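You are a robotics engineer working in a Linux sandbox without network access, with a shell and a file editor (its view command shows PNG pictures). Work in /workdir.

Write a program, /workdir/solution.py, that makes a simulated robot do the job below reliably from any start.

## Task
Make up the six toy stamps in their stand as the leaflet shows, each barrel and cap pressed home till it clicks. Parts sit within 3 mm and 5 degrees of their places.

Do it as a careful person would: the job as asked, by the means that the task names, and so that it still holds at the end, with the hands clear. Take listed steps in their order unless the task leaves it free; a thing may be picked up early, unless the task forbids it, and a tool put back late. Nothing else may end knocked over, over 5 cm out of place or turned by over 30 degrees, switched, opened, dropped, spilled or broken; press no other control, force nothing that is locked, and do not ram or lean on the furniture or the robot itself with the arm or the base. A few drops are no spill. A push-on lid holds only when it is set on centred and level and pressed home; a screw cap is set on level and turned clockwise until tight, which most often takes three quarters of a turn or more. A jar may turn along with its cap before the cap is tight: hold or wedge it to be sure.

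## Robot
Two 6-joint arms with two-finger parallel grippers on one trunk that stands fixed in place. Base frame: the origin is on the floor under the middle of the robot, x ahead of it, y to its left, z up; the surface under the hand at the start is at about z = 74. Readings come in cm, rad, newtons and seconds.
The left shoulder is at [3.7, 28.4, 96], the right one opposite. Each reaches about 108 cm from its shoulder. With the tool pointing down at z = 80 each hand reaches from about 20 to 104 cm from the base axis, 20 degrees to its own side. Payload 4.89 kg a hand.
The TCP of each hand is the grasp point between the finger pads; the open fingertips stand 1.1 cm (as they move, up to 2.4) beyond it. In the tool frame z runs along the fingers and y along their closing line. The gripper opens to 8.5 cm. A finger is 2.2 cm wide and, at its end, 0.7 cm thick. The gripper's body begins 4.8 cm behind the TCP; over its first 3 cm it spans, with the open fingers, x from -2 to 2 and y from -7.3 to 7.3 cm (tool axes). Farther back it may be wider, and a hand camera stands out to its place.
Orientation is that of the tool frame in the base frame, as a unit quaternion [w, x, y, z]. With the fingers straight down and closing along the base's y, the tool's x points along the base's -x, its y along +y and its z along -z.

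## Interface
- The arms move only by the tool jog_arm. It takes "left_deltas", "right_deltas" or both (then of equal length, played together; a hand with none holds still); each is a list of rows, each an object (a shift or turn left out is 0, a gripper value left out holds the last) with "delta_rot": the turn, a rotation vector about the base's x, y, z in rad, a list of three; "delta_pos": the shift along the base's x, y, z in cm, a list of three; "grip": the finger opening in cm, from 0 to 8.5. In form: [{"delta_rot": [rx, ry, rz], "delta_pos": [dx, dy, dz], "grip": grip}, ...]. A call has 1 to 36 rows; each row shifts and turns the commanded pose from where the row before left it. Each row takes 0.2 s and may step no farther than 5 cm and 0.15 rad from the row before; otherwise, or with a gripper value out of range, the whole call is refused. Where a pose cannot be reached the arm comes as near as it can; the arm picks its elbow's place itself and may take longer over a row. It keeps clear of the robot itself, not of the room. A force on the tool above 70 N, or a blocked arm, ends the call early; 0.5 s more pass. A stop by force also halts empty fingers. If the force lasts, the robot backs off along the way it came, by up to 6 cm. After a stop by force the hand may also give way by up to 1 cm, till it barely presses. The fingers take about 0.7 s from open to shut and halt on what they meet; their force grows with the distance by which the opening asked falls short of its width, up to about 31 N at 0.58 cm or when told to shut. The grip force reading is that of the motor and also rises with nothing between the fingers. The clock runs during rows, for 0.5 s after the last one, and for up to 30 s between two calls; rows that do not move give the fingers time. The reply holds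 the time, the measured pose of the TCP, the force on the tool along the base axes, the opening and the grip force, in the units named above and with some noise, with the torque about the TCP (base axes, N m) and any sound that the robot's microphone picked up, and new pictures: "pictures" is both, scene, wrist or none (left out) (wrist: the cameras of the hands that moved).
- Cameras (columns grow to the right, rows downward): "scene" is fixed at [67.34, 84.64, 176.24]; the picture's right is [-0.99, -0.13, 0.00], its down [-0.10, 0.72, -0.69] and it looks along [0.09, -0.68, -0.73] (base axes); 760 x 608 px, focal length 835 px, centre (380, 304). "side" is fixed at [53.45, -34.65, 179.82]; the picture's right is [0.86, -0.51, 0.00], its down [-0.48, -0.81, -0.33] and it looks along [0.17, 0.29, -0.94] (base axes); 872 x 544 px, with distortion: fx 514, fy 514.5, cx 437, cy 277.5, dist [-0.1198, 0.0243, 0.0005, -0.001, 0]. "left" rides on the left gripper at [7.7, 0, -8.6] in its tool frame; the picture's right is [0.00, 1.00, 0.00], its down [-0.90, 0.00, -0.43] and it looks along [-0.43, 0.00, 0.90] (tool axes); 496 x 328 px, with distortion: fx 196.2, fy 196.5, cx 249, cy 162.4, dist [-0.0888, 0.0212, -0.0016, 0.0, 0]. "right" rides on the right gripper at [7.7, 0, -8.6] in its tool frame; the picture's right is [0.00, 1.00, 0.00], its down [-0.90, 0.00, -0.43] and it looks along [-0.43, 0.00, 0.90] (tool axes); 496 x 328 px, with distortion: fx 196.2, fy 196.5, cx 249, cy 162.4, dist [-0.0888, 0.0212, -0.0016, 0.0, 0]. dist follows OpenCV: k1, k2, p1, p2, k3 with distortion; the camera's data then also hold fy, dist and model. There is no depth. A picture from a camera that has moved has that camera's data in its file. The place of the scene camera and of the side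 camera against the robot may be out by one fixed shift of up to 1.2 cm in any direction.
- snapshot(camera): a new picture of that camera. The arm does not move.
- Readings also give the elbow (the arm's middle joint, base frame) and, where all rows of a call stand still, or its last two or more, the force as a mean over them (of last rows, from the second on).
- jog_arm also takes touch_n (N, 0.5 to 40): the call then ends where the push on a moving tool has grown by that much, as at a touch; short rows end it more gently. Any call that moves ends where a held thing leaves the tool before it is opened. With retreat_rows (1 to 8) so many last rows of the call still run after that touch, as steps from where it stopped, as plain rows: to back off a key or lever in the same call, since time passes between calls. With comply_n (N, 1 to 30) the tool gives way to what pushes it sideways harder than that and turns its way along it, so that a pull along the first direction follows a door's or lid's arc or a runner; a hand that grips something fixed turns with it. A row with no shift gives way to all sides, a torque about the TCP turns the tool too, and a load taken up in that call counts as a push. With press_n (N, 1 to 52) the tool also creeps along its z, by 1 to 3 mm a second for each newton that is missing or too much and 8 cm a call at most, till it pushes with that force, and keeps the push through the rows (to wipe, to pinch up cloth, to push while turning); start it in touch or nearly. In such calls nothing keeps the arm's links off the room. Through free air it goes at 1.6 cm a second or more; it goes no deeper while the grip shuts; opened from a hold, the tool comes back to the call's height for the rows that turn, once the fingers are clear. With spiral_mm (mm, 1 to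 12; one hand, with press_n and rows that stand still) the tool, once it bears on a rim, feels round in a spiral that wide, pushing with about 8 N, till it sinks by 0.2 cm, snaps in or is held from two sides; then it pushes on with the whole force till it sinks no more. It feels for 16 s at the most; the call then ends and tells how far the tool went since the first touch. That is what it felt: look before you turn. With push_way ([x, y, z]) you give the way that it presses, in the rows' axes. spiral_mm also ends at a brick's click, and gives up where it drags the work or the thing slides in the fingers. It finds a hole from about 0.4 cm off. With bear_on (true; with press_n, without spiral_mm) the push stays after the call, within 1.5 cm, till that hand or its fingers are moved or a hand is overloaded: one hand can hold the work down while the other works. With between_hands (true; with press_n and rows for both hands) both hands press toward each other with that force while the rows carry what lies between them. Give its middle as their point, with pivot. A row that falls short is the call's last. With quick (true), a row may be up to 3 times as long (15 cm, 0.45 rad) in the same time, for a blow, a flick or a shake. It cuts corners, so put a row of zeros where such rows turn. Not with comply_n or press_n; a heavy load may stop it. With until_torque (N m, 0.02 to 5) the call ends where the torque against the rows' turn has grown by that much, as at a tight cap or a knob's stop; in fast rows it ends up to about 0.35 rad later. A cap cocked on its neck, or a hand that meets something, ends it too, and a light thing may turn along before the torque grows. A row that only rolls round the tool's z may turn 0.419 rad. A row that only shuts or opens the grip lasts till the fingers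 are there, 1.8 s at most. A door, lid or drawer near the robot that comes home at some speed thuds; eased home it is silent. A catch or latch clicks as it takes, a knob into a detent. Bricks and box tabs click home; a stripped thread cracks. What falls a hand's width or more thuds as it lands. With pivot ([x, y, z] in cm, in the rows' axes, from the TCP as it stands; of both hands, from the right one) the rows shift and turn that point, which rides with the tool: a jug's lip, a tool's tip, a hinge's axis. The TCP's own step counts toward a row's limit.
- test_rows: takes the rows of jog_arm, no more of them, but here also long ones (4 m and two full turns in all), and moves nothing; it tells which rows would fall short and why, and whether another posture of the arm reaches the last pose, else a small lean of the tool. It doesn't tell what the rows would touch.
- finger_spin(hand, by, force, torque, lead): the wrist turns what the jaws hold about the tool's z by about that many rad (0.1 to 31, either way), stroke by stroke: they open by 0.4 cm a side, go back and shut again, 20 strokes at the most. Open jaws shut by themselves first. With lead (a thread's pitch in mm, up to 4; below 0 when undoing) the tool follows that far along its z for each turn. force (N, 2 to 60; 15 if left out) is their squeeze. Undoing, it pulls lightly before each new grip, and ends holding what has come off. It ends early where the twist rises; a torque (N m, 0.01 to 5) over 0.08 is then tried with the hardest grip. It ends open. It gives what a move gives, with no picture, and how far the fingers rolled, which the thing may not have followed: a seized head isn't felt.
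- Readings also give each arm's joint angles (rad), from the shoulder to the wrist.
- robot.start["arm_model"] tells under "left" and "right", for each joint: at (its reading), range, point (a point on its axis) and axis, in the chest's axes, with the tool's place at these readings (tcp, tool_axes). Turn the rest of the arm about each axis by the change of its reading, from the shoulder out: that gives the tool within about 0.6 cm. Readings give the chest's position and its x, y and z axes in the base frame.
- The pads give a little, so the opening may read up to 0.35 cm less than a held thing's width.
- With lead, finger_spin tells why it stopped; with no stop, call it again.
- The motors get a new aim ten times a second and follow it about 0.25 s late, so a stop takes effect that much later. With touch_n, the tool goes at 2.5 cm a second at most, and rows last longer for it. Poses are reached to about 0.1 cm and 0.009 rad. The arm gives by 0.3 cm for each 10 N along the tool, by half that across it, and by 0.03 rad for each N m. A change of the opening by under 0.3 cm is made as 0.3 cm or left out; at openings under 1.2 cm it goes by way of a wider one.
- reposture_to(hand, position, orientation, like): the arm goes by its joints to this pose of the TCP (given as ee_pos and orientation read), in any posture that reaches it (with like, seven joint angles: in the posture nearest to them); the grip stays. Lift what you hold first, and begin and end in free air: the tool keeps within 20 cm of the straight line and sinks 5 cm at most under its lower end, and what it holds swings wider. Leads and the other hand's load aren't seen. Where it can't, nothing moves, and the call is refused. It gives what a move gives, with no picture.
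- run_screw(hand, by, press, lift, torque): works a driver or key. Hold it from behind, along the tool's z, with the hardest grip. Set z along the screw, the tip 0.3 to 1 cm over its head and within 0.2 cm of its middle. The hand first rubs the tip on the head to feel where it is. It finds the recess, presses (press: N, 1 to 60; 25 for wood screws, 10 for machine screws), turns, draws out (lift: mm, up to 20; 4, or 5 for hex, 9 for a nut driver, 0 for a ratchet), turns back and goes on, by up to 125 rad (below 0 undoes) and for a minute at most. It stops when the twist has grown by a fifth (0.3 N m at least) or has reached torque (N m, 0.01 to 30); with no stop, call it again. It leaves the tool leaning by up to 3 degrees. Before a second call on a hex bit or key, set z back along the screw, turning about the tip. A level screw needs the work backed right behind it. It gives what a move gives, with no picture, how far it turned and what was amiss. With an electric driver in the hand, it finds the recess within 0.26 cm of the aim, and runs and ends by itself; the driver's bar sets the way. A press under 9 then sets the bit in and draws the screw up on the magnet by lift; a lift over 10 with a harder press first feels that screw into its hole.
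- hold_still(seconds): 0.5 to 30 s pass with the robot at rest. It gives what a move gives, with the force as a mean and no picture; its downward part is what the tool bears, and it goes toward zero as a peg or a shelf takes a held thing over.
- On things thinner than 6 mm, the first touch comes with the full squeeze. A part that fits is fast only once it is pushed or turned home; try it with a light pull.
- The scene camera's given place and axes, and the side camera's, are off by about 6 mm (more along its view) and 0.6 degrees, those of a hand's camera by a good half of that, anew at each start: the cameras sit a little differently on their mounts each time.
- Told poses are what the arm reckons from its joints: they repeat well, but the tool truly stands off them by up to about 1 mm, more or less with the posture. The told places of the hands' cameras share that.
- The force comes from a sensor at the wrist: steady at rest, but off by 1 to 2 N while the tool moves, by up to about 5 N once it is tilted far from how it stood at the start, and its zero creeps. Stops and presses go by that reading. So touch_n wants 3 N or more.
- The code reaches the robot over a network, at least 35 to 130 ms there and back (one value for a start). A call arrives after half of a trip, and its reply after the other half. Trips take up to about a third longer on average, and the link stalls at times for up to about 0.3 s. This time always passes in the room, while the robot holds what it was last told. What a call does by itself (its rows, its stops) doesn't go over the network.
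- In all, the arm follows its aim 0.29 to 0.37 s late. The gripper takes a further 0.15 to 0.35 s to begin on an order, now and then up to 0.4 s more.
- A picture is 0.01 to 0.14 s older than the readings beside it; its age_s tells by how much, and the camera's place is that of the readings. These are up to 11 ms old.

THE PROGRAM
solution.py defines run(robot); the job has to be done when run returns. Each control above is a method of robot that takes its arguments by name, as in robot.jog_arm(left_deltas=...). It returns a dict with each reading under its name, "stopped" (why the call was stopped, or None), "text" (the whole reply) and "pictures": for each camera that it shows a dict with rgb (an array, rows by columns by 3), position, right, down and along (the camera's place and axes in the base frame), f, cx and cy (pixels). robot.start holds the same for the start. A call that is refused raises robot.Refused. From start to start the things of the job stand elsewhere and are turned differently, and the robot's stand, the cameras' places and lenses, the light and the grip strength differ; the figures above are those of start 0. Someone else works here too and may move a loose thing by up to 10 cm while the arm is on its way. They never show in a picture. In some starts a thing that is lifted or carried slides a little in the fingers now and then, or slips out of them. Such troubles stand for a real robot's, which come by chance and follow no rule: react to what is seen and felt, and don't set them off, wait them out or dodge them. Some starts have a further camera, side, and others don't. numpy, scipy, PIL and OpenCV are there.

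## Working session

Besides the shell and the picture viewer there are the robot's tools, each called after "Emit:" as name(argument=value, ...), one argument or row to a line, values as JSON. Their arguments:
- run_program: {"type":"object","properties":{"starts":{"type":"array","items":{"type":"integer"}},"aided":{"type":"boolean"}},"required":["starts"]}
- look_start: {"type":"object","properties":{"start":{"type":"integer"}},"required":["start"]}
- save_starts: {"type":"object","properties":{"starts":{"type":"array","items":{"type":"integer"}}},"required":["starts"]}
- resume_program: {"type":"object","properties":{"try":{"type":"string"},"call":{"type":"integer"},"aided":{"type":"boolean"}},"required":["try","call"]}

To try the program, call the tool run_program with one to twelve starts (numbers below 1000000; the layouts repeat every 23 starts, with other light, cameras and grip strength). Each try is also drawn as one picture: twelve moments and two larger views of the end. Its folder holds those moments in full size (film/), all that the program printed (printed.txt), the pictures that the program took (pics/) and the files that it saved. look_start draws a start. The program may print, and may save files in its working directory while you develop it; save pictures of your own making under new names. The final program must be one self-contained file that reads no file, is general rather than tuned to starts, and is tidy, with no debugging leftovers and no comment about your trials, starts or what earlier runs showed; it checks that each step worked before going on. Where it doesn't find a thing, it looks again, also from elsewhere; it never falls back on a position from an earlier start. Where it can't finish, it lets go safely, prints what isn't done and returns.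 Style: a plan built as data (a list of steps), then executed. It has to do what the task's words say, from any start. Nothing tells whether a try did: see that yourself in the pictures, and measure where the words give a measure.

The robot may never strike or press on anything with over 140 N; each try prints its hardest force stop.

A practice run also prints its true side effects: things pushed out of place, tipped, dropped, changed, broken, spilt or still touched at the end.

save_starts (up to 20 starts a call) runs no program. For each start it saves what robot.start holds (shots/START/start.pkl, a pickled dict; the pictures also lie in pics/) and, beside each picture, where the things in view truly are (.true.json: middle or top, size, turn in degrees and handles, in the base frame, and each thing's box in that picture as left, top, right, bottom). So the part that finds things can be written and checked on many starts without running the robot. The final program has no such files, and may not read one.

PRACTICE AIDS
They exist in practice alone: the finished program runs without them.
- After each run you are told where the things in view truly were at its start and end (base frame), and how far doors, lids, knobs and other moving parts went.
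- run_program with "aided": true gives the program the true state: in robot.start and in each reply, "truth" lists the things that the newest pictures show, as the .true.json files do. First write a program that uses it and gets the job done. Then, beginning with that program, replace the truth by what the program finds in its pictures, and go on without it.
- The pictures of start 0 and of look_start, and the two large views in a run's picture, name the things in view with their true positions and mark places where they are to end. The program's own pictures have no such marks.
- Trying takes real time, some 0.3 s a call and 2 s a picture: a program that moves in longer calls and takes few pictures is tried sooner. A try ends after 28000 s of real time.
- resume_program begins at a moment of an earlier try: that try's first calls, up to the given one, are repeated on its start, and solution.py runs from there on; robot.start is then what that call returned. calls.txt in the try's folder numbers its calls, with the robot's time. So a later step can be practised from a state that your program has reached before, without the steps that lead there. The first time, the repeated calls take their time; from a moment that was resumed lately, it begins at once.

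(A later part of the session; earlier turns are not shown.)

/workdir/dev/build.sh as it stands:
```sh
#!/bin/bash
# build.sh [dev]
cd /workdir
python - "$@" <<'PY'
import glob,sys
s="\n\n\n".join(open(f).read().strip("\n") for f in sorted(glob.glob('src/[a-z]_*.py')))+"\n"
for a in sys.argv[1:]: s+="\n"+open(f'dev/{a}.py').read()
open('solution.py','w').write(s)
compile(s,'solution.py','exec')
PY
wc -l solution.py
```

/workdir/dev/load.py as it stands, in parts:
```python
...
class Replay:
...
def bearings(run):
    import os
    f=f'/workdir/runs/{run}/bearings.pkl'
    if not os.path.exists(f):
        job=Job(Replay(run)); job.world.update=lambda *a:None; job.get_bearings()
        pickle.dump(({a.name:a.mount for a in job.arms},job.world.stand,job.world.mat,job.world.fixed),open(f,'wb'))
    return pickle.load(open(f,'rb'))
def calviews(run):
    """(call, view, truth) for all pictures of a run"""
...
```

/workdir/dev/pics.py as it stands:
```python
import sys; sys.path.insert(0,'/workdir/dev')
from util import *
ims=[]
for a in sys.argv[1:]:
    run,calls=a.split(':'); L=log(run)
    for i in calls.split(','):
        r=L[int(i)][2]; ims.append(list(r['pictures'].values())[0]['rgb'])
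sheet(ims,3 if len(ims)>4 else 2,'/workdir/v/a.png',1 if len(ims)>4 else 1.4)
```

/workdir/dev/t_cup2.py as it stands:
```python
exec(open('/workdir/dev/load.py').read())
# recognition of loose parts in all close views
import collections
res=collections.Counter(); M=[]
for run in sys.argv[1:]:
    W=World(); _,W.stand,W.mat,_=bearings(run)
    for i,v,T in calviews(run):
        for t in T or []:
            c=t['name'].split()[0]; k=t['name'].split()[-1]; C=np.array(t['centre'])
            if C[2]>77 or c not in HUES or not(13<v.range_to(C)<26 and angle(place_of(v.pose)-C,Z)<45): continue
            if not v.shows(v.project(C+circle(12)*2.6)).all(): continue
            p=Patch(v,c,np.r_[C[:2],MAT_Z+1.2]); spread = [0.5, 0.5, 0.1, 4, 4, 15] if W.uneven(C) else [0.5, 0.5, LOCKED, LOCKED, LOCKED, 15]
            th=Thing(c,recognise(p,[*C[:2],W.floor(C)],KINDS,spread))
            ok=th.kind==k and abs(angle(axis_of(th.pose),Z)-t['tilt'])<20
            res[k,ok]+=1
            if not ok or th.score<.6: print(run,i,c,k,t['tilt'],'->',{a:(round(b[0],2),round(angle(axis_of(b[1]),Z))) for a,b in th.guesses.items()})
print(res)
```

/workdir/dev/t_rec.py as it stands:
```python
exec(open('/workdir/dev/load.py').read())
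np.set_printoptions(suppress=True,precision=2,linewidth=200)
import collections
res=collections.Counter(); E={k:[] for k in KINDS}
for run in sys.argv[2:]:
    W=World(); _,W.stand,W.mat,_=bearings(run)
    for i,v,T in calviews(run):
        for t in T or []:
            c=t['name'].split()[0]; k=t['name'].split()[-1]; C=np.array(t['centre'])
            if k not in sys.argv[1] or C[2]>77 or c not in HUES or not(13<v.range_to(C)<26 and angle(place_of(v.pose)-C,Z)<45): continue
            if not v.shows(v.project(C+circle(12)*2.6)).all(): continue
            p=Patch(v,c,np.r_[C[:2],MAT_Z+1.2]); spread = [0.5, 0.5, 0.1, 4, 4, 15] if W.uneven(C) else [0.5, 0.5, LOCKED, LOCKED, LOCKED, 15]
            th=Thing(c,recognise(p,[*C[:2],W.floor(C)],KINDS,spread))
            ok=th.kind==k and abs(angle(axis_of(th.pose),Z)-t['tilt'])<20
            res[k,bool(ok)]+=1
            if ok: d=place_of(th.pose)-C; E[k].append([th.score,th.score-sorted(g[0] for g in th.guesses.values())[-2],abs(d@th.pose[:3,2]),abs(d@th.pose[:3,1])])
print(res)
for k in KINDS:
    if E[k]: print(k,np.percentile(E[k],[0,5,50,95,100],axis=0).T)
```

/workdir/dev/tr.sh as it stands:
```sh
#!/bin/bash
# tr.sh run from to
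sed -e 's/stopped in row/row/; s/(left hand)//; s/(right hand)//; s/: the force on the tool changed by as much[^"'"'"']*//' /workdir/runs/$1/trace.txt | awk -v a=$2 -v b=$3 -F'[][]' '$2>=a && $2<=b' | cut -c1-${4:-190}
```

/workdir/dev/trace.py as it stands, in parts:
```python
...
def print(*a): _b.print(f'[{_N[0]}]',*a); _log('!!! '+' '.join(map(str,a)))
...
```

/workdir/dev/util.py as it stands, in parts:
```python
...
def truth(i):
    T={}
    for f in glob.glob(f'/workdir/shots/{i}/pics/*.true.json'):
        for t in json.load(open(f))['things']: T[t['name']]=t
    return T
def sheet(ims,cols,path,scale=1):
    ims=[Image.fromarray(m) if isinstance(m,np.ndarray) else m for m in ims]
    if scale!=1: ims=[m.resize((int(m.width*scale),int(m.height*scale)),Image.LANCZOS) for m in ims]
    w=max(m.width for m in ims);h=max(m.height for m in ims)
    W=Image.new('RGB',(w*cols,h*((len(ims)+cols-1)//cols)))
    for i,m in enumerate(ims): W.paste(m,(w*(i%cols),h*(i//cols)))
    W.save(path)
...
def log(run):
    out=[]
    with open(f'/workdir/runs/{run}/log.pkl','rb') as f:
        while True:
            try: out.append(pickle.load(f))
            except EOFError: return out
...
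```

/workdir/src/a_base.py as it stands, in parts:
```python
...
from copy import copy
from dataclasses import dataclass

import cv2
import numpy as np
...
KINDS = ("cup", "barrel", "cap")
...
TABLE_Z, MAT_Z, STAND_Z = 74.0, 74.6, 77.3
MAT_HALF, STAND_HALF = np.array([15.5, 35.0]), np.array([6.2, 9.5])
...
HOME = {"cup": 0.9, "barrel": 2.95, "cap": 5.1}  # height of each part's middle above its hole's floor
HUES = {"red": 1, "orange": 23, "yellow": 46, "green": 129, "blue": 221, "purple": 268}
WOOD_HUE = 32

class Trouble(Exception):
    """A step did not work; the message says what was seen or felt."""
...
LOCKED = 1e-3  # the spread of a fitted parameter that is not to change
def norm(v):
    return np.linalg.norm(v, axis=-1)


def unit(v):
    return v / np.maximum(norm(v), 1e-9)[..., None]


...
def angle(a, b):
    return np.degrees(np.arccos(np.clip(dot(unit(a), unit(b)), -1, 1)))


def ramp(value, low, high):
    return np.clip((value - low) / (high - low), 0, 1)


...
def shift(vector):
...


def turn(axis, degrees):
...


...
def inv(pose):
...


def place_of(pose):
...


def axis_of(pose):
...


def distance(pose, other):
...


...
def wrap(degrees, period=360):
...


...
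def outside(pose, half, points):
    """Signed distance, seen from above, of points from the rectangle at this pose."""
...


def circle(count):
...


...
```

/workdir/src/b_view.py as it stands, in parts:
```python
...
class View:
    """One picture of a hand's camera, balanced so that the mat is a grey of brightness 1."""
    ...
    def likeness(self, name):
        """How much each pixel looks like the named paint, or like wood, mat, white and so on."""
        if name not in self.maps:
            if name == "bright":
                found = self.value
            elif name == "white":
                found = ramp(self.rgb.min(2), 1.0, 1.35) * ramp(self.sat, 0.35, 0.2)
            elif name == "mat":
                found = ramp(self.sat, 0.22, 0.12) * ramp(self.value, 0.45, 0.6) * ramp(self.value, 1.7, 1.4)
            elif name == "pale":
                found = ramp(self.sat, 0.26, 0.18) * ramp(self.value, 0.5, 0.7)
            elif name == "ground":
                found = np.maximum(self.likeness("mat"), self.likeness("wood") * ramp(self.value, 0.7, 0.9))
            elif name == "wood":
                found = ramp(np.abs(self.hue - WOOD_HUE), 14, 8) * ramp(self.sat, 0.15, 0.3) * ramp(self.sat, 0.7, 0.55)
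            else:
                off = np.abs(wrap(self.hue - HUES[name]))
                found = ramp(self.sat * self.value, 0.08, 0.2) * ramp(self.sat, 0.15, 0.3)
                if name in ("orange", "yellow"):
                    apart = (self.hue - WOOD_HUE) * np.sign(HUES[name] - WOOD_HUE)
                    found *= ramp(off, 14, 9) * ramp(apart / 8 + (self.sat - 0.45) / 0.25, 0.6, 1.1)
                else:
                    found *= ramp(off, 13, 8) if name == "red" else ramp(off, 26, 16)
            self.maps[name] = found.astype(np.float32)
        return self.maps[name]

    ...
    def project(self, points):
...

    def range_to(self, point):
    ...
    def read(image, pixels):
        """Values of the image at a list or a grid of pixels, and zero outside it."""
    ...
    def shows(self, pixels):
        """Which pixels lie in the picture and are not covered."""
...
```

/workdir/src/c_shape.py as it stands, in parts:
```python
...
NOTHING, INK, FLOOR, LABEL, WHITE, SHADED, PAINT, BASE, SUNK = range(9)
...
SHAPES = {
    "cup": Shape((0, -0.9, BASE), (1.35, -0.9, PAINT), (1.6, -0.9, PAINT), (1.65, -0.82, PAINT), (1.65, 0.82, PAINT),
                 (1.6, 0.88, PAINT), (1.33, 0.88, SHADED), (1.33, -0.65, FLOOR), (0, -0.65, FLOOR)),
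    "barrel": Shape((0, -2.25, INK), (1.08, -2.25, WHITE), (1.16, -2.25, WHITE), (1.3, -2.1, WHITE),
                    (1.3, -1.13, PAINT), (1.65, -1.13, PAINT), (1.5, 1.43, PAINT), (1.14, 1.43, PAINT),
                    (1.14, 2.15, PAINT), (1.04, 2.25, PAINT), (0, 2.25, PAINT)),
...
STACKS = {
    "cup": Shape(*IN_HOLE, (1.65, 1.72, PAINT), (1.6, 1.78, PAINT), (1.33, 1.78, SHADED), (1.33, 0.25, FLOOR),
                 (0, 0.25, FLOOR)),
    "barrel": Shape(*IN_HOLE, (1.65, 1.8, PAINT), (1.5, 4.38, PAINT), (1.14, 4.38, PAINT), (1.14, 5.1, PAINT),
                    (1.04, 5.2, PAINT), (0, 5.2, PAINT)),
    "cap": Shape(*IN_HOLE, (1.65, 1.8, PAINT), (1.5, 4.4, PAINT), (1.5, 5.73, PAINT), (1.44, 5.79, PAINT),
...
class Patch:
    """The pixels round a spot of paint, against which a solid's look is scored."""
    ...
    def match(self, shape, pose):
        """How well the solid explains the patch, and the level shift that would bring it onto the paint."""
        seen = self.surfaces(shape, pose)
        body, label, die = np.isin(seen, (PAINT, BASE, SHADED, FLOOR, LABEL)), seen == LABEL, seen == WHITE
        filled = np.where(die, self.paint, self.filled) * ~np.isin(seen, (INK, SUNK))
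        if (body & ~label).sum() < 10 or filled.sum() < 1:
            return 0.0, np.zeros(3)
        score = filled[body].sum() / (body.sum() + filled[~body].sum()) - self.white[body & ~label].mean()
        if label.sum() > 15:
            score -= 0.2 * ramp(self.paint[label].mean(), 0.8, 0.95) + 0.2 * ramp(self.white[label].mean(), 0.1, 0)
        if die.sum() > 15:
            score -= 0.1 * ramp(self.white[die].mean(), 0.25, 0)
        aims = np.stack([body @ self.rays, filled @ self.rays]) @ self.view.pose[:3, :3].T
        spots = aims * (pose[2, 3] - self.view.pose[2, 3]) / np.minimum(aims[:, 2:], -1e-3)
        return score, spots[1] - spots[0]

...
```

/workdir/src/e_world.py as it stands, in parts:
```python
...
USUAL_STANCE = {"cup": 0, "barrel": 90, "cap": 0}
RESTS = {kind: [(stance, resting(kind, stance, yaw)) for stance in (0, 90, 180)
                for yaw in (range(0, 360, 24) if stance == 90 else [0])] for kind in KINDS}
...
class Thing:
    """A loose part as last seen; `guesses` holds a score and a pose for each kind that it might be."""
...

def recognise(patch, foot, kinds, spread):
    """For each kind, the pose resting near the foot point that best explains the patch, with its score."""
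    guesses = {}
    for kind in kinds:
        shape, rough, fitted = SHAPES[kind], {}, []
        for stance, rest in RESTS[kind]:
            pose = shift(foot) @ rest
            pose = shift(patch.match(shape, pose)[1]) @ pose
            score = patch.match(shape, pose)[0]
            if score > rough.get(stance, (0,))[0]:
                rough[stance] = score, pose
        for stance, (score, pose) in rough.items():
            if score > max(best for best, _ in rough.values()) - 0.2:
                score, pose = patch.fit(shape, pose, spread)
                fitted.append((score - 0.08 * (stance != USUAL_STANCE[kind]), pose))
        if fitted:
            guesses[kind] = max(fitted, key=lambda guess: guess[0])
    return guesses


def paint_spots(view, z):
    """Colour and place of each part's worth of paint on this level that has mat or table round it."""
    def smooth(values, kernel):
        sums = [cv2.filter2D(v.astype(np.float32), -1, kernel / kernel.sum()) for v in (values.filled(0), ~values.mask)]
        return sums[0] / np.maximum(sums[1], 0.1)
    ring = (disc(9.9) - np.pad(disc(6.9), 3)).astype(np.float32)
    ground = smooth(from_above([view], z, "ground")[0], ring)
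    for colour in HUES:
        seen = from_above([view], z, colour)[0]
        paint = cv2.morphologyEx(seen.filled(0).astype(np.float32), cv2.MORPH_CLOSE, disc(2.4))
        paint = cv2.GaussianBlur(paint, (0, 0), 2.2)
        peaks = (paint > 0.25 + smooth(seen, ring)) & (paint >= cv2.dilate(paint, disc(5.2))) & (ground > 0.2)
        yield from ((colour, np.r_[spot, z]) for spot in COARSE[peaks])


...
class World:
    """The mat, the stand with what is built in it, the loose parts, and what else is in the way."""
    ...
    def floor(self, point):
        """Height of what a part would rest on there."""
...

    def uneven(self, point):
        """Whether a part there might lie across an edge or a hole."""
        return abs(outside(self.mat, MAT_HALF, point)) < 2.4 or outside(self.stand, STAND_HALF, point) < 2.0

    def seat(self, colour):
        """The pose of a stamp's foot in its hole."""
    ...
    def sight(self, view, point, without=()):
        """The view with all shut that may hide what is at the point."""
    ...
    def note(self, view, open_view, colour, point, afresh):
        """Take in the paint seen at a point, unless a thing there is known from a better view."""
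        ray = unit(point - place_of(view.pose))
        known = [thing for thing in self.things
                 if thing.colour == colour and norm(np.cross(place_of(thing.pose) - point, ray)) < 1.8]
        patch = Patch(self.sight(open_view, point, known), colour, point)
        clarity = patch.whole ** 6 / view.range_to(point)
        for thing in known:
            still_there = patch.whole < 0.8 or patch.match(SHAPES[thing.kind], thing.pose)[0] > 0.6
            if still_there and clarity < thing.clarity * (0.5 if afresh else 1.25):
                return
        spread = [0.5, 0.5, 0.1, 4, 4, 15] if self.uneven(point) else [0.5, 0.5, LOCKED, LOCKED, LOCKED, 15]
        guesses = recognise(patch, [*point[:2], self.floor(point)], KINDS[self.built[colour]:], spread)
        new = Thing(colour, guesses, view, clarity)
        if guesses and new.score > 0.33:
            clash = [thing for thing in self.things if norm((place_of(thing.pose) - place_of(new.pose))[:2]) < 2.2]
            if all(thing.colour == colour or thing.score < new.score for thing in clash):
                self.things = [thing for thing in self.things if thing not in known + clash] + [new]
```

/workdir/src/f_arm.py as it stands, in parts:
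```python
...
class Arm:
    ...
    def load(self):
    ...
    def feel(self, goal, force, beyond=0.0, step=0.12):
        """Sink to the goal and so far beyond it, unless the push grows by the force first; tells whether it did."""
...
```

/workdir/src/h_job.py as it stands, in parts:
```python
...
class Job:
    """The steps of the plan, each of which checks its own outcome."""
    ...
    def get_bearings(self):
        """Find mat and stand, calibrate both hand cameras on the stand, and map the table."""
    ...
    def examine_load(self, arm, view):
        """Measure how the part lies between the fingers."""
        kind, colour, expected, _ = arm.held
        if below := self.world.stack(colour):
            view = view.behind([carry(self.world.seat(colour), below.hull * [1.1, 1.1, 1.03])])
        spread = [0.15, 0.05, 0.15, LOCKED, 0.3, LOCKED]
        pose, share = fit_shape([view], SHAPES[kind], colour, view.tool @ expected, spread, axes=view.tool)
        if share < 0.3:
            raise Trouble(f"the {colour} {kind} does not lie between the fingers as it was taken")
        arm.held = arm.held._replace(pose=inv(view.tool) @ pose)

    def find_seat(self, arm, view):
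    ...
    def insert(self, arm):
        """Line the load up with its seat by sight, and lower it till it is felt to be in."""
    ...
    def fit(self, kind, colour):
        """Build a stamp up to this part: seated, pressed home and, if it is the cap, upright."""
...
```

```bash
cd /workdir; cat > dev/t_insp.py <<'E'
exec(open('/workdir/dev/load.py').read())
np.set_printoptions(suppress=True,precision=2,linewidth=200)
D=sum((pickle.load(open(f,'rb')) for f in sorted(glob.glob('dev/insp?.pkl'))),[]); R={}
for d in D:
    W=World(); W.stand,W.mat,W.built=d['stand'],d['mat'],d['built']; c,k,n=d['colour'],d['kind'],d['n']; seat=W.seat(c)
    v=View(d['pic'],d['tool'],d['w'],d['mount'],d['mat'],None)
    point=place_of(seat)+Z*(1+HOME[k]/2); vv=W.sight(v,point,[c]); p=Patch(vv,c,point); s=[];dd=[]
    for top in KINDS:
        sc,pose=p.fit(STACKS[top],seat,[.2,.2,.05,LOCKED,LOCKED,LOCKED],(5,3,2,2)); s.append(sc); dd.append(distance(pose,seat))
    R.setdefault((k,int(n)),[]).append([*s,dd[max(n-1,0)]])
    if n and (np.argmax(s)!=n-1 or s[n-1]<.65): print(d['run'],d['call'],c,k,n,np.array(s),np.array(dd))
for key,a in sorted(R.items()): print(key,len(a),np.min(a,0),np.median(a,0),np.max(a,0))
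E
python - <<'E'
p='/workdir/src/a_base.py'; s=open(p).read()
s=s.replace('''HUES = {"red": 1, "orange": 23, "yellow": 46, "green": 129, "blue": 221, "purple": 268}
''','''HUES = {"red": (-8, 11, 6), "orange": (18, 32, 6), "yellow": (37, 55, 5),  # from, to, and fading out over
        "green": (80, 160, 18), "blue": (205, 240, 12), "purple": (258, 308, 14)}
''')
open(p,'w').write(s)
p='/workdir/src/b_view.py'; s=open(p).read()
a=s.index("                off = np.abs(wrap(self.hue - HUES[name]))"); b=s.index("            self.maps[name] = found")
s=s[:a]+'''                low, high, fade = HUES[name]
                off = np.abs(wrap(self.hue - (low + high) / 2)) - (high - low) / 2
                found = ramp(off, fade, 0) * ramp(self.sat * self.value, 0.08, 0.2) * ramp(self.sat, 0.12, 0.24)
                if name in ("orange", "yellow"):
                    from_wood = (self.hue - WOOD_HUE) * np.sign(low - WOOD_HUE)
                    found *= ramp(from_wood / 8 + (self.sat - 0.45) / 0.25, 0.6, 1.1)
'''+s[b:]
open(p,'w').write(s)
E
OMP_NUM_THREADS=1 python dev/t_insp.py & OMP_NUM_THREADS=1 python dev/t_world.py 1 2 5 6 8 11 12 16 18 20 21 22 > /tmp/o1; wait; cat /tmp/o1 | sed 's/np.float64//g' | cut -c1-330
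```

```text
013_start4 355 green barrel 1 [0.53 0.44 0.2 ] [0.17 0.21 0.22]
013_start4 358 green barrel 1 [0.5  0.42 0.2 ] [0.17 0.22 0.22]
013_start4 389 green barrel 1 [0.52 0.44 0.2 ] [0.18 0.23 0.24]
013_start4 403 green barrel 1 [0.51 0.43 0.2 ] [0.16 0.22 0.22]
('barrel', 0) 5 [0.53 0.6  0.31 0.04] [0.56 0.61 0.33 0.1 ] [0.6  0.62 0.33 0.15]
('barrel', 1) 12 [0.5  0.42 0.2  0.03] [0.85 0.6  0.32 0.12] [0.88 0.67 0.42 0.2 ]
('barrel', 2) 44 [0.45 0.82 0.4  0.01] [0.56 0.93 0.49 0.12] [0.62 0.96 0.57 0.22]
('barrel', 3) 1 [0.38 0.6  0.9  0.14] [0.38 0.6  0.9  0.14] [0.38 0.6  0.9  0.14]
('cap', 2) 2 [0.52 0.92 0.5  0.13] [0.57 0.93 0.5  0.16] [0.62 0.94 0.5  0.19]
('cap', 3) 82 [0.27 0.38 0.74 0.02] [0.38 0.58 0.93 0.1 ] [0.45 0.7  0.96 0.25]
('cup', 0) 4 [0.05 0.   0.   0.04] [0.05 0.   0.   0.17] [0.54 0.57 0.29 0.26]
('cup', 1) 50 [0.78 0.47 0.23 0.03] [0.87 0.57 0.34 0.08] [0.92 0.64 0.41 0.26]
('cup', 3) 1 [0.4  0.61 0.91 0.16] [0.4  0.61 0.91 0.16] [0.4  0.61 0.91 0.16]
1 0.2 10.8s 17 ['MISS green cap [96.2, -35.8, 75.1]'] extra [('purple', 'cap', (0.46), [95.0, 27.0, 75.0]), ('purple', 'barrel', (0.95), [72.0, -15.0, 76.0])]
2 0.2 12.4s 18 [] extra [('purple', 'cap', (0.94), [70.0, 12.0, 75.0]), ('purple', 'barrel', (0.93), [66.0, -4.0, 76.0])]
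5 0.2 12.9s 19 [] extra [('purple', 'cap', (0.48), [92.0, 21.0, 75.0]), ('blue', 'barrel', (0.34), [100.0, -22.0, 76.0]), ('purple', 'barrel', (0.73), [90.0, -3.0, 76.0])]
6 0.4 13.0s 18 [] extra [('purple', 'barrel', (0.93), [67.0, -9.0, 76.0]), ('purple', 'cap', (0.43), [85.0, 18.0, 75.0])]
8 0.2 10.0s 18 [] extra [('purple', 'cap', (0.92), [91.0, 15.0, 75.0]), ('purple', 'barrel', (0.84), [70.0, -45.0, 76.0])]
11 0.2 10.9s 18 ['MISS blue cup [93.0, 32.6, 75.5]'] extra [('purple', 'cap', (0.5), [85.0, 34.0, 75.0]), ('yellow', 'barrel', (0.7), [84.0, -65.0, 76.0]), ('purple', 'barrel', (0.9), [90.0, -19.0, 76.0])]
12 0.2 13.3s 17 ['MISS red barrel [99.3, -30.1, 75.6]'] extra [('purple', 'cap', (0.45), [92.0, 18.0, 75.0]), ('purple', 'barrel', (0.94), [67.0, -14.0, 76.0])]
16 0.2 12.5s 17 ['MISS orange barrel [100.7, -33.5, 75.6]'] extra [('purple', 'cap', (0.91), [65.0, 26.0, 75.0]), ('purple', 'barrel', (0.93), [66.0, -13.0, 76.0])]
18 0.2 10.9s 18 [] extra [('purple', 'cap', (0.65), [87.0, 33.0, 75.0]), ('purple', 'barrel', (0.88), [68.0, -16.0, 76.0])]
20 0.2 7.6s 17 ['MISS blue cap [95.5, -40.7, 75.1]'] extra [('purple', 'barrel', (0.92), [72.0, -11.0, 76.0]), ('purple', 'cap', (0.95), [96.0, 11.0, 75.0])]
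21 0.2 12.1s 19 [] extra [('purple', 'cap', (0.41), [72.0, 20.0, 75.0]), ('purple', 'barrel', (0.37), [103.0, -11.0, 76.0]), ('purple', 'barrel', (0.57), [93.0, -47.0, 76.0])]
22 0.2 13.0s 18 [] extra [('purple', 'cap', (0.46), [74.0, 23.0, 75.0]), ('purple', 'barrel', (0.95), [70.0, -6.0, 76.0])]
```

```bash
cd /workdir; grep -h "find: " runs/01[234]_*/trace.txt | awk '{k=$3" "$4; v[k]=v[k]" "$5} END{for(k in v) print k":"v[k]}' | sort; cat > dev/t_world2.py <<'E'
exec(open('/workdir/dev/load.py').read())
for run in sys.argv[1:]:
    job=Job(Replay(run)); job.get_bearings(); W=job.world
    T=log(run)[0][2]['truth']; left=list(W.things); msg=[]
    for t_ in T:
        c=t_['name'].split()[0]; k=t_['name'].split()[-1]
        m=[x for x in left if x.colour==c and norm(place_of(x.pose)[:2]-t_['centre'][:2])<2]
        if not m: msg.append(f"MISS {c} {k} {t_['centre']}")
        else:
            left.remove(m[0])
            if m[0].kind!=k or m[0].score<.55: msg.append(f"{c} {k}->{m[0].kind} {m[0].score:.2f}/{m[0].guesses.get(k,[0])[0]:.2f}")
    print(run,len(W.things),msg,'extra',[f'{x.colour} {x.kind} {x.score:.2f} {place_of(x.pose).round(0).tolist()}' for x in left])
E
OMP_NUM_THREADS=1 python dev/t_world2.py 012_start0 013_start2 014_start1 & OMP_NUM_THREADS=1 python dev/t_world2.py 014_start3 014_start4 014_start20; wait
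```

```text
blue barrel: 0.90 0.85 0.94 0.88 0.94 0.91 0.92 0.92 0.91 0.93
blue cap: 0.90 0.92 0.87 0.92 0.90
blue cup: 0.89 0.91 0.91 0.91 0.87 0.93 0.88 0.88
green barrel: 0.91 0.81 0.90 0.81 0.88 0.79 0.86 0.80 0.94 0.75 0.62 0.83 0.78 0.80 0.83 0.87 0.91 0.90 0.92 0.78 0.76 0.93
green cap: 0.82 0.85 0.74 0.75 0.87 0.78
green cup: 0.93 0.91 0.88 0.87 0.84 0.85 0.88 0.88
orange barrel: 0.92 0.83 0.91 0.87 0.91 0.79 0.80 0.90 0.91 0.93 0.90 0.86 0.88
orange cap: 0.90 0.91 0.91 0.90 0.90 0.88 0.91 0.90
orange cup: 0.87 0.86 0.85 0.88 0.90 0.86 0.86 0.88 0.88 0.88
purple barrel: 0.87 0.93 0.94 0.94 0.93 0.90 0.93 0.93
purple cap: 0.95 0.53 0.78 0.87 0.93
purple cup: 0.90 0.86 0.93 0.86 0.86 0.94 0.95 0.86
red barrel: 0.91 0.88 0.72 0.89 0.82 0.84 0.92 0.92 0.96 0.87 0.91 0.92
red cap: 0.90 0.92 0.92 0.88 0.93 0.92 0.91 0.88 0.91
red cup: 0.86 0.85 0.84 0.87 0.87 0.86 0.81 0.86 0.87 0.85
yellow barrel: 0.91 0.90 0.84 0.89 0.92 0.89 0.90 0.92 0.89 0.86 0.91 0.80 0.87 0.88 0.92 0.88 0.86 0.88
yellow cap: 0.91 0.91 0.90 0.94 0.91 0.89 0.90 0.88 0.93
yellow cup: 0.86 0.87 0.93 0.82 0.75 0.88 0.86 0.86 0.70 0.88 0.85
012_start0 18 [] extra ['purple cap 0.46 [70.0, 20.0, 75.0]', 'purple barrel 0.91 [75.0, -48.0, 76.0]']
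013_start2 18 [] extra ['purple barrel 0.87 [66.0, -5.0, 76.0]', 'purple cap 0.90 [70.0, 12.0, 75.0]']
014_start1 19 [] extra ['purple cap 0.80 [95.0, 27.0, 75.0]', 'orange barrel 0.36 [99.0, 65.0, 76.0]', 'purple barrel 0.94 [72.0, -15.0, 76.0]']
014_start3 18 [] extra ['purple barrel 0.88 [85.0, -30.0, 76.0]', 'purple cap 0.94 [93.0, 2.0, 75.0]']
014_start4 18 ['blue cap->cap 0.53/0.53'] extra ['purple cap 0.92 [87.0, 12.0, 75.0]', 'purple barrel 0.92 [68.0, -44.0, 76.0]']
014_start20 19 ['blue cap->cap 0.51/0.51'] extra ['purple cap 0.95 [96.0, 11.0, 75.0]', 'blue cap 0.43 [107.0, -20.0, 75.0]', 'purple barrel 0.93 [72.0, -12.0, 76.0]']
```

```bash
cd /workdir; python - <<'E'
p='/workdir/src/c_shape.py'; s=open(p).read()
s=s.replace('''        filled = np.where(die, self.paint, self.filled) * ~np.isin(seen, (INK, SUNK))
''','''        filled = np.where(die, self.paint, np.maximum(self.filled, self.white * label)) * ~np.isin(seen, (INK, SUNK))
''')
open(p,'w').write(s)
E
(OMP_NUM_THREADS=1 python dev/t_world2.py 012_start0 014_start4 014_start20;  OMP_NUM_THREADS=1 python dev/t_insp.py | tail -9 )> /tmp/o1 & OMP_NUM_THREADS=1 python dev/t_rec.py cupbarrelcap 013_start2 014_start1 014_start3 014_start20; wait; cat /tmp/o1; python dev/pics.py 014_start1:317,334
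```

```text
Counter({('barrel', True): 127, ('cup', True): 114, ('cap', True): 105, ('cup', False): 3})
cup [[0.74 0.83 0.88 0.93 0.95]
 [0.02 0.13 0.27 0.33 0.37]
 [0.   0.   0.   0.02 0.08]
 [0.   0.   0.04 0.12 0.16]]
barrel [[0.81 0.85 0.91 0.94 0.96]
 [0.2  0.25 0.32 0.44 0.59]
 [0.   0.01 0.07 0.15 0.24]
 [0.   0.01 0.06 0.14 0.24]]
cap [[0.75 0.87 0.91 0.94 0.96]
 [0.3  0.33 0.43 0.49 0.56]
 [0.01 0.01 0.01 0.4  0.52]
 [0.   0.01 0.05 0.16 0.27]]
012_start0 18 [] extra ['purple cap 0.65 [70.0, 20.0, 75.0]', 'purple barrel 0.91 [75.0, -48.0, 76.0]']
014_start4 18 [] extra ['purple cap 0.93 [87.0, 12.0, 75.0]', 'purple barrel 0.92 [68.0, -44.0, 76.0]']
014_start20 19 [] extra ['purple cap 0.95 [96.0, 11.0, 75.0]', 'blue cap 0.43 [107.0, -20.0, 75.0]', 'purple barrel 0.93 [72.0, -12.0, 76.0]']
('barrel', 0) 5 [0.53 0.6  0.31 0.04] [0.56 0.61 0.33 0.1 ] [0.6  0.62 0.33 0.15]
('barrel', 1) 12 [0.5  0.42 0.2  0.03] [0.85 0.6  0.32 0.12] [0.88 0.67 0.43 0.2 ]
('barrel', 2) 44 [0.45 0.82 0.4  0.01] [0.56 0.93 0.49 0.12] [0.62 0.96 0.58 0.22]
('barrel', 3) 1 [0.38 0.6  0.9  0.14] [0.38 0.6  0.9  0.14] [0.38 0.6  0.9  0.14]
('cap', 2) 2 [0.52 0.92 0.5  0.13] [0.57 0.93 0.5  0.16] [0.62 0.94 0.5  0.19]
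('cap', 3) 82 [0.27 0.38 0.84 0.02] [0.38 0.58 0.93 0.1 ] [0.45 0.7  0.96 0.25]
('cup', 0) 4 [ 0.05  0.   -0.08  0.04] [ 0.05  0.   -0.01  0.17] [0.54 0.57 0.29 0.26]
('cup', 1) 50 [0.78 0.47 0.23 0.03] [0.87 0.57 0.34 0.08] [0.92 0.64 0.43 0.26]
('cup', 3) 1 [0.4  0.61 0.91 0.16] [0.4  0.61 0.91 0.16] [0.4  0.61 0.91 0.16]
```

View /workdir/v/a.png

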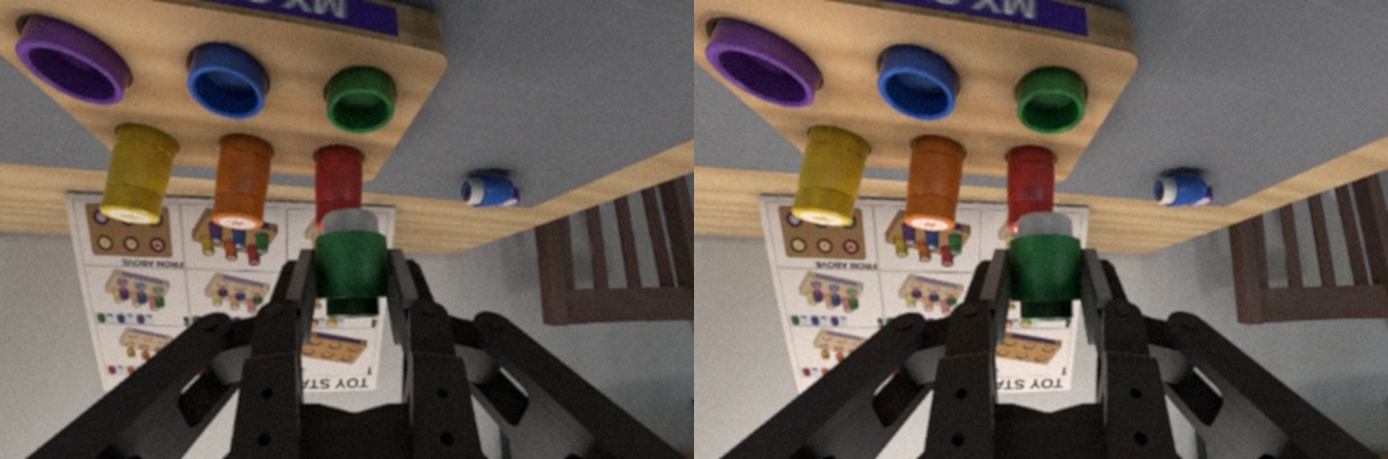

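```bash
cd /workdir; python - <<'E'
p='/workdir/src/h_job.py'; s=open(p).read()
s=s.replace('''        """Measure how the part lies between the fingers."""''','''        """Measure how the part lies between the fingers; in doubt take it anew, and after that go by feel."""''')
s=s.replace('''        if share < 0.3:
            raise Trouble(f"the {colour} {kind} does not lie between the fingers as it was taken")
        arm.held = arm.held._replace(pose=inv(view.tool) @ pose)
''','''        if share > 0.25:
            arm.held = arm.held._replace(pose=inv(view.tool) @ pose)
        elif not self.troubled:
            raise Trouble(f"the {colour} {kind} is not seen between the fingers as it was taken")
''')
open(p,'w').write(s)
E
OMP_NUM_THREADS=1 python dev/t_cup2.py 013_start2 014_start1 | sed 's/np.float64//g' & OMP_NUM_THREADS=1 python dev/t_cup2.py 014_start3 014_start20| sed 's/np.float64//g'; wait; sed -i "s/re.search(r'w\\\\S+ lean \\\\S+',line)/re.search(r'w\\\\S+ lean \\\\S+',line)/" dev/loads.py; python dev/loads.py 0.3 014_start1 014_start3 014_start4 014_start20
```

```text
Counter({('cap', np.True_): 56, ('cup', np.True_): 48, ('barrel', np.True_): 43})
014_start20 103 yellow cup 23 -> {'cup': ((0.7), 0), 'barrel': ((0.69), 2), 'cap': ((0.49), 180)}
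014_start20 105 yellow cup 23 -> {'cup': ((0.78), 6), 'barrel': ((0.79), 9), 'cap': ((0.48), 180)}
014_start20 107 yellow cup 23 -> {'cup': ((0.73), 3), 'barrel': ((0.79), 6), 'cap': ((0.45), 180)}
Counter({('barrel', np.True_): 84, ('cup', np.True_): 66, ('cap', np.True_): 49, ('cup', np.False_): 3})
014_start1 145 orange barrel w3.25/4.25/0 lean 48 fit d [ 0.16 -0.08  0.14] true d [ 0.28 -0.13  0.05] rot [-0.0, -0.0, 0.0] tilt 0.3 1
014_start4 114 red barrel w3.25/4.25/0 lean -48 fit d [-0.11  0.03 -0.01] true d [-0.1   0.01 -0.06] rot [0.0, 0.0, 0.0] tilt 0.3 4
014_start4 183 yellow barrel w3.25/4.25/0 lean 48 fit d [-0.09 -0.    0.12] true d [ 0.07 -0.02 -0.25] rot [0.0, 0.0, -0.0] tilt 0.3 1
014_start20 112 yellow cup w3.3/4.3/0 lean 6 fit d [-0.1   0.06  0.11] true d [ 0.11  0.02 -0.11] rot [-0.0, 0.0, 0.0] tilt 0.1 10
barrel+ 18 err [ 0.01 -0.04 -0.09] [0.11 0.04 0.1 ] true d [-0.03 -0.03 -0.04] [0.14 0.05 0.08]
barrel- 3 err [ 0.01 -0.02 -0.06] [0.05 0.04 0.05] true d [-0.03  0.01 -0.06] [0.09 0.04 0.02]
cap+ 18 err [ 0.09 -0.02 -0.2 ] [0.07 0.05 0.06] true d [-0.03 -0.03 -0.1 ] [0.08 0.05 0.09]
cap- 2 err [ 0.03 -0.01 -0.09] [0.03 0.01 0.02] true d [-0.04 -0.01  0.  ] [0.02 0.02 0.03]
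cup+ 27 err [ 0.05 -0.02 -0.07] [0.08 0.04 0.07] true d [ 0.05 -0.04 -0.02] [0.08 0.04 0.07]
```

```bash
cd /workdir; dev/tr.sh 014_start20 101 120;  python dev/pics.py 014_start20:103,105,107,112; python - <<'E'
import sys; sys.path.insert(0,'/workdir/dev')
from util import *
for i in range(23):
    T=truth(i); print(i,[(n.split()[0][:3]+' '+n.split()[-1],t['centre'],t['tilt']) for n,t in T.items() if (abs(t['tilt']-93.5)>3 if 'barrel' in n else t['tilt']>2)],end='; ')
E
```

```text
[105] find: yellow cup 0.70 [68.96, -40.27, 75.29] tilt 13.2 ax -73 x 0.3
[105] plan: 0.1 right w3.3/4.3/0 lean 6 tilt 7 roll 58 stop None
[108]    right {'touch_n': 5} z 77.57 F [0.2, -0.4, 0.8] w 4.25 []
[112] load: yellow cup d [-0.1, 0.06, 0.11] rot [-0.0, 0.0, 0.0] world [87.91, -14.0, 80.9] tilt 0.1 ax -112 x 36.0
[112] find_seat: [0.05, -0.0, 0.0]
[115]    right {'touch_n': 4} z 80.04 F [2.7, -0.6, 1.5] w 3.31 ['row 13 ']
[119] inspect: yellow cup [87.82, -11.04, 77.49] tilt 0.0 ax -117 x -0.2 off [0.05, -0.06, -0.01]
0 []; 1 [('gre cap', [96.2, -35.8, 75.1], 16)]; 2 []; 3 []; 4 []; 5 [('ora cap', [84.8, -40.3, 75.2], 22)]; 6 [('red barrel', [78.1, -46.3, 75.8], 79), ('yel barrel', [85.3, -46.1, 75.9], 110)]; 7 [('blu cap', [62.9, -33.6, 75.2], 24)]; 8 [('blu cap', [91.5, -35.5, 75.1], 18)]; 9 []; 10 []; 11 []; 12 [('ora cap', [94.8, -18.3, 75.1], 19)]; 13 []; 14 []; 15 []; 16 [('yel barrel', [61.8, 3.3, 75.9], 78)]; 17 [('gre cap', [94.8, -22.1, 75.1], 19)]; 18 [('ora cap', [62.5, -9.0, 75.1], 18)]; 19 []; 20 [('yel cup', [69.0, -40.2, 75.4], 23), ('ora cap', [67.7, 4.6, 75.2], 20), ('blu cap', [95.5, -40.7, 75.1], 16)]; 21 [('ora barrel', [61.9, -17.1, 75.8], 76)]; 22 []; 
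```

View /workdir/v/a.png

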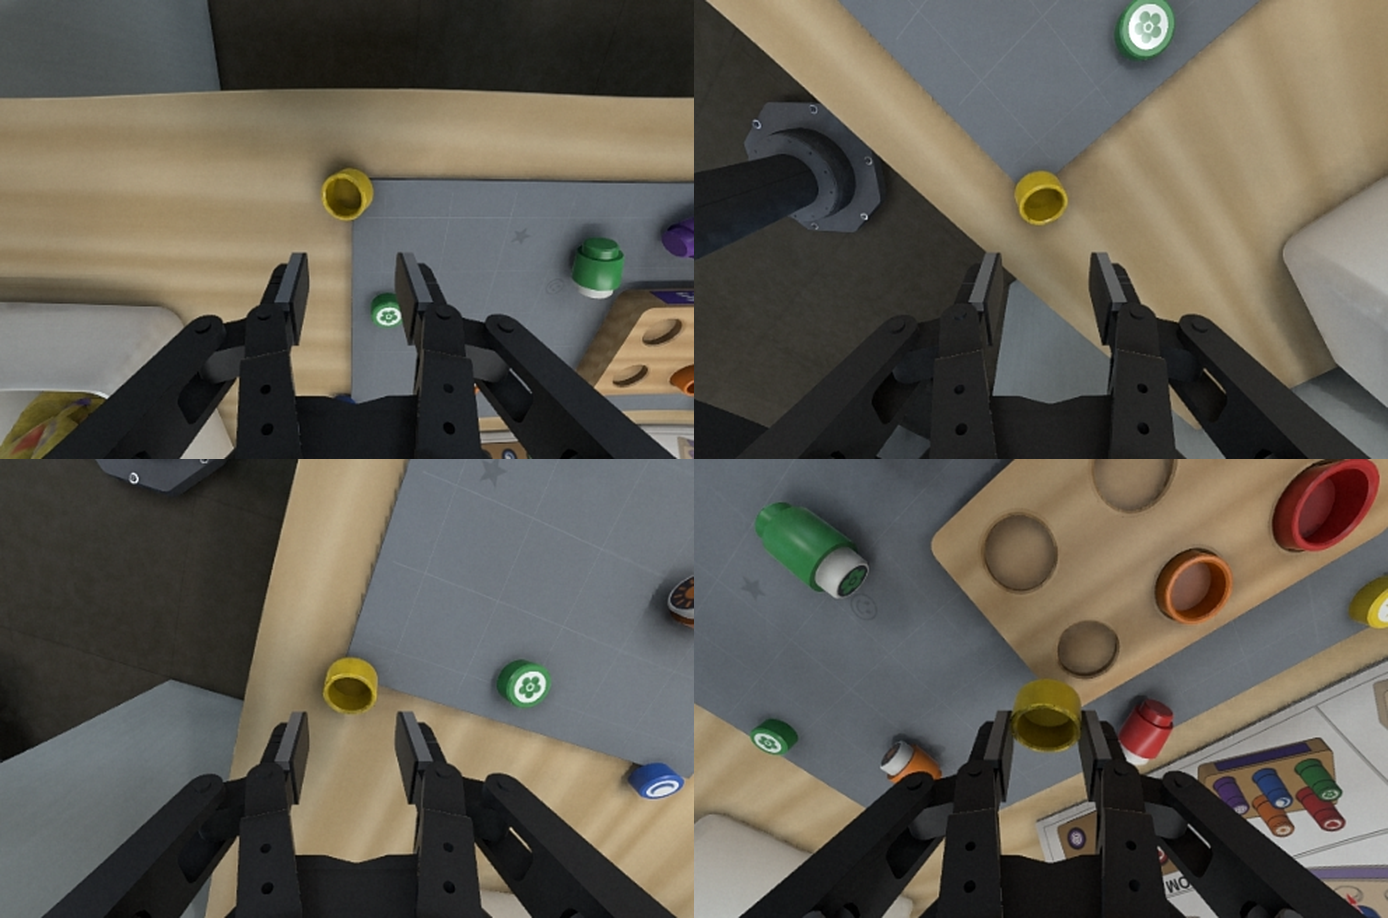

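```bash
cd /workdir; cat > dev/t_tilt.py <<'E'
exec(open('/workdir/dev/load.py').read())
np.set_printoptions(suppress=True,precision=2,linewidth=200)
for run in sys.argv[1:]:
    W=World()
    if run.startswith('005'): _,st,W.mat=pickle.load(open('/workdir/dev/cal2.pkl','rb'))[int(run.split('start')[1])]; W.stand=st['left']
    else: _,W.stand,W.mat,_=bearings(run)
    O={}
    for i,v,T in calviews(run):
        for t in T or (log(run)[0][2]['truth'] if run.startswith('005') else []):
            c=t['name'].split()[0]; k=t['name'].split()[-1]; C=np.array(t['centre'])
            if C[2]>77 or abs(outside(W.mat,MAT_HALF,C))>2.4 or not(13<v.range_to(C)<30 and angle(place_of(v.pose)-C,Z)<45): continue
            if not v.shows(v.project(C+circle(12)*2.4)).all(): continue
            P=np.r_[C[:2]+[.2,-.2],MAT_Z+1.2]; p=Patch(v,c,P); spread = [0.5, 0.5, 0.1, 4, 4, 15]
            th=Thing(c,recognise(p,W.footings(P) if hasattr(W,'footings') else [*P[:2],W.floor(P)],KINDS,spread))
            O.setdefault((c,k,t['tilt']),[]).append(f"{angle(axis_of(th.pose),Z):.0f}/{th.score:.2f}" if th.kind==k else 'WRONG')
    for k,o in O.items():
        if abs(k[2]-(93.5 if k[1]=='barrel' else 0))>3 or any(x=='WRONG' or abs(int(x.split('/')[0])-k[2])>6 for x in o): print(run,*k,*o[:8])
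E
export OMP_NUM_THREADS=1; R1="014_start20 014_start1 005_start5"; R2="005_start6 005_start8 005_start12 005_start16 005_start18 005_start21"
python dev/t_tilt.py $R1 > /tmp/o1 & python dev/t_tilt.py $R2; wait; cat /tmp/o1
python - <<'E'
p='/workdir/src/e_world.py'; s=open(p).read()
a=s.index("def recognise("); b=s.index("def paint_spots")
s=s[:a]+'''def recognise(patch, footings, kinds, spread):
    """For each kind, the pose resting on one of the footings that best explains the patch, with its score."""
    guesses = {}
    for kind in kinds:
        shape, rough, fitted = SHAPES[kind], {}, []
        for (index, footing), (stance, rest) in product(enumerate(footings), RESTS[kind]):
            pose = shift(patch.match(shape, footing @ rest)[1]) @ footing @ rest
            score = patch.match(shape, pose)[0]
            if score > rough.get((index, stance), (0,))[0]:
                rough[index, stance] = score, pose
        for (_, stance), (score, pose) in rough.items():
            if score > max(best for best, _ in rough.values()) - 0.2:
                score, pose = patch.fit(shape, pose, spread)
                fitted.append((score - 0.08 * (stance != USUAL_STANCE[kind]), pose))
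        if fitted:
            guesses[kind] = max(fitted, key=lambda guess: guess[0])
    return guesses


'''+s[b:]
s=s.replace('''    def uneven(self, point):''','''    def footings(self, point):
        """The planes on which a part may rest there: level, or tipped off the mat's edge."""
        beyond, planes = outside(self.mat, MAT_HALF, point), [shift([*point[:2], self.floor(point)])]
        if -0.6 < beyond < 2.2:
            outward = unit(outside(self.mat, MAT_HALF, point + 0.01 * np.eye(3)) - beyond)
            planes = [shift([*point[:2], z]) for z, likely in ((MAT_Z, beyond < 1), (TABLE_Z, beyond > 1)) if likely]
            planes.append(shift([*point[:2], MAT_Z - 0.2]) @ turn(np.cross(Z, outward), 19))
        return planes

    def uneven(self, point):''')
s=s.replace("recognise(patch, [*point[:2], self.floor(point)], KINDS","recognise(patch, self.footings(point), KINDS")
open(p,'w').write(s)
p='/workdir/src/a_base.py'; s=open(p).read()
s=s.replace("from dataclasses import dataclass\n","from dataclasses import dataclass\nfrom itertools import product\n")
open(p,'w').write(s)
E
echo NEW; python dev/t_tilt.py $R1 > /tmp/o1 & python dev/t_tilt.py $R2; wait; cat /tmp/o1; sed -i 's/\[\*C\[:2\],W.floor(C)\]/W.footings(C)/' dev/t_rec.py dev/t_cup2.py
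```

```text
005_start6 red barrel 79 88/0.73
005_start12 orange cap 19 2/0.70 1/0.69 8/0.74
005_start16 yellow barrel 78 93/0.77 80/0.93 90/0.88
005_start21 orange barrel 76 89/0.93 93/0.88 91/0.89
005_start21 blue cup 0 WRONG
014_start20 orange cap 20 3/0.85
014_start20 yellow cup 23 0/0.70 WRONG WRONG
014_start20 orange cap 21 5/0.83 10/0.88 5/0.85 8/0.78
014_start20 blue cap 16 5/0.85 10/0.89 5/0.77
014_start1 green cap 16 11/0.89
014_start1 green cap 15 10/0.93 12/0.96 13/0.95
NEW
005_start6 red barrel 79 80/0.93
005_start12 orange cap 19 20/0.82 19/0.81 19/0.84
005_start16 yellow barrel 78 79/0.87 77/0.94 74/0.93
005_start21 orange barrel 76 74/0.94 73/0.93 73/0.95
005_start21 blue cup 0 WRONG
014_start20 orange cap 20 20/0.91
014_start20 yellow cup 23 20/0.81 20/0.87 19/0.85
014_start20 orange cap 21 20/0.94 18/0.91 21/0.93 20/0.93
014_start20 blue cap 16 18/0.92 17/0.90 16/0.88
014_start1 green cap 16 17/0.90
014_start1 green cap 15 16/0.94 12/0.96 17/0.95
```

```bash
cd /workdir; dev/build.sh trace rec; python - <<'E'
exec(open('/workdir/dev/load.py').read())
run='005_start21'; W=World(); _,st,W.mat=pickle.load(open('/workdir/dev/cal2.pkl','rb'))[21]; W.stand=st['left']
t=[t for t in log(run)[0][2]['truth'] if t['name']=='blue dust cup'][0]; C=np.array(t['centre']); print(C,outside(W.mat,MAT_HALF,C)); ims=[]
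for i,v,T in calviews(run):
    if 13<v.range_to(C)<30 and angle(place_of(v.pose)-C,Z)<45 and v.shows(v.project(C+circle(12)*2.4)).all():
        th=Thing('blue',recognise(Patch(v,'blue',C),W.footings(C),KINDS,[0.5, 0.5, 0.1, 4, 4, 15])); print(i,{a:(round(float(b[0]),2),round(angle(axis_of(b[1]),Z))) for a,b in th.guesses.items()})
        u,w=v.project(C).round().astype(int); ims+=[cv2.resize(x[max(w-30,0):w+30,u-30:u+30],None,fx=4,fy=4) for x in (v.raw,(v.likeness('blue')*255).astype('u1'))]
sheet(ims,2,'v/a.png')
E
df -h /workdir | tail -1; du -sh runs
```

```text
1646 solution.py
[64.6 -1.4 75.5] -1.4979829844197354
17 {'cup': (0.77, 1), 'barrel': (0.83, 3), 'cap': (0.53, 178)}
/dev/vda        252G  3.6G   78G   5% /
1.3G	runs
```

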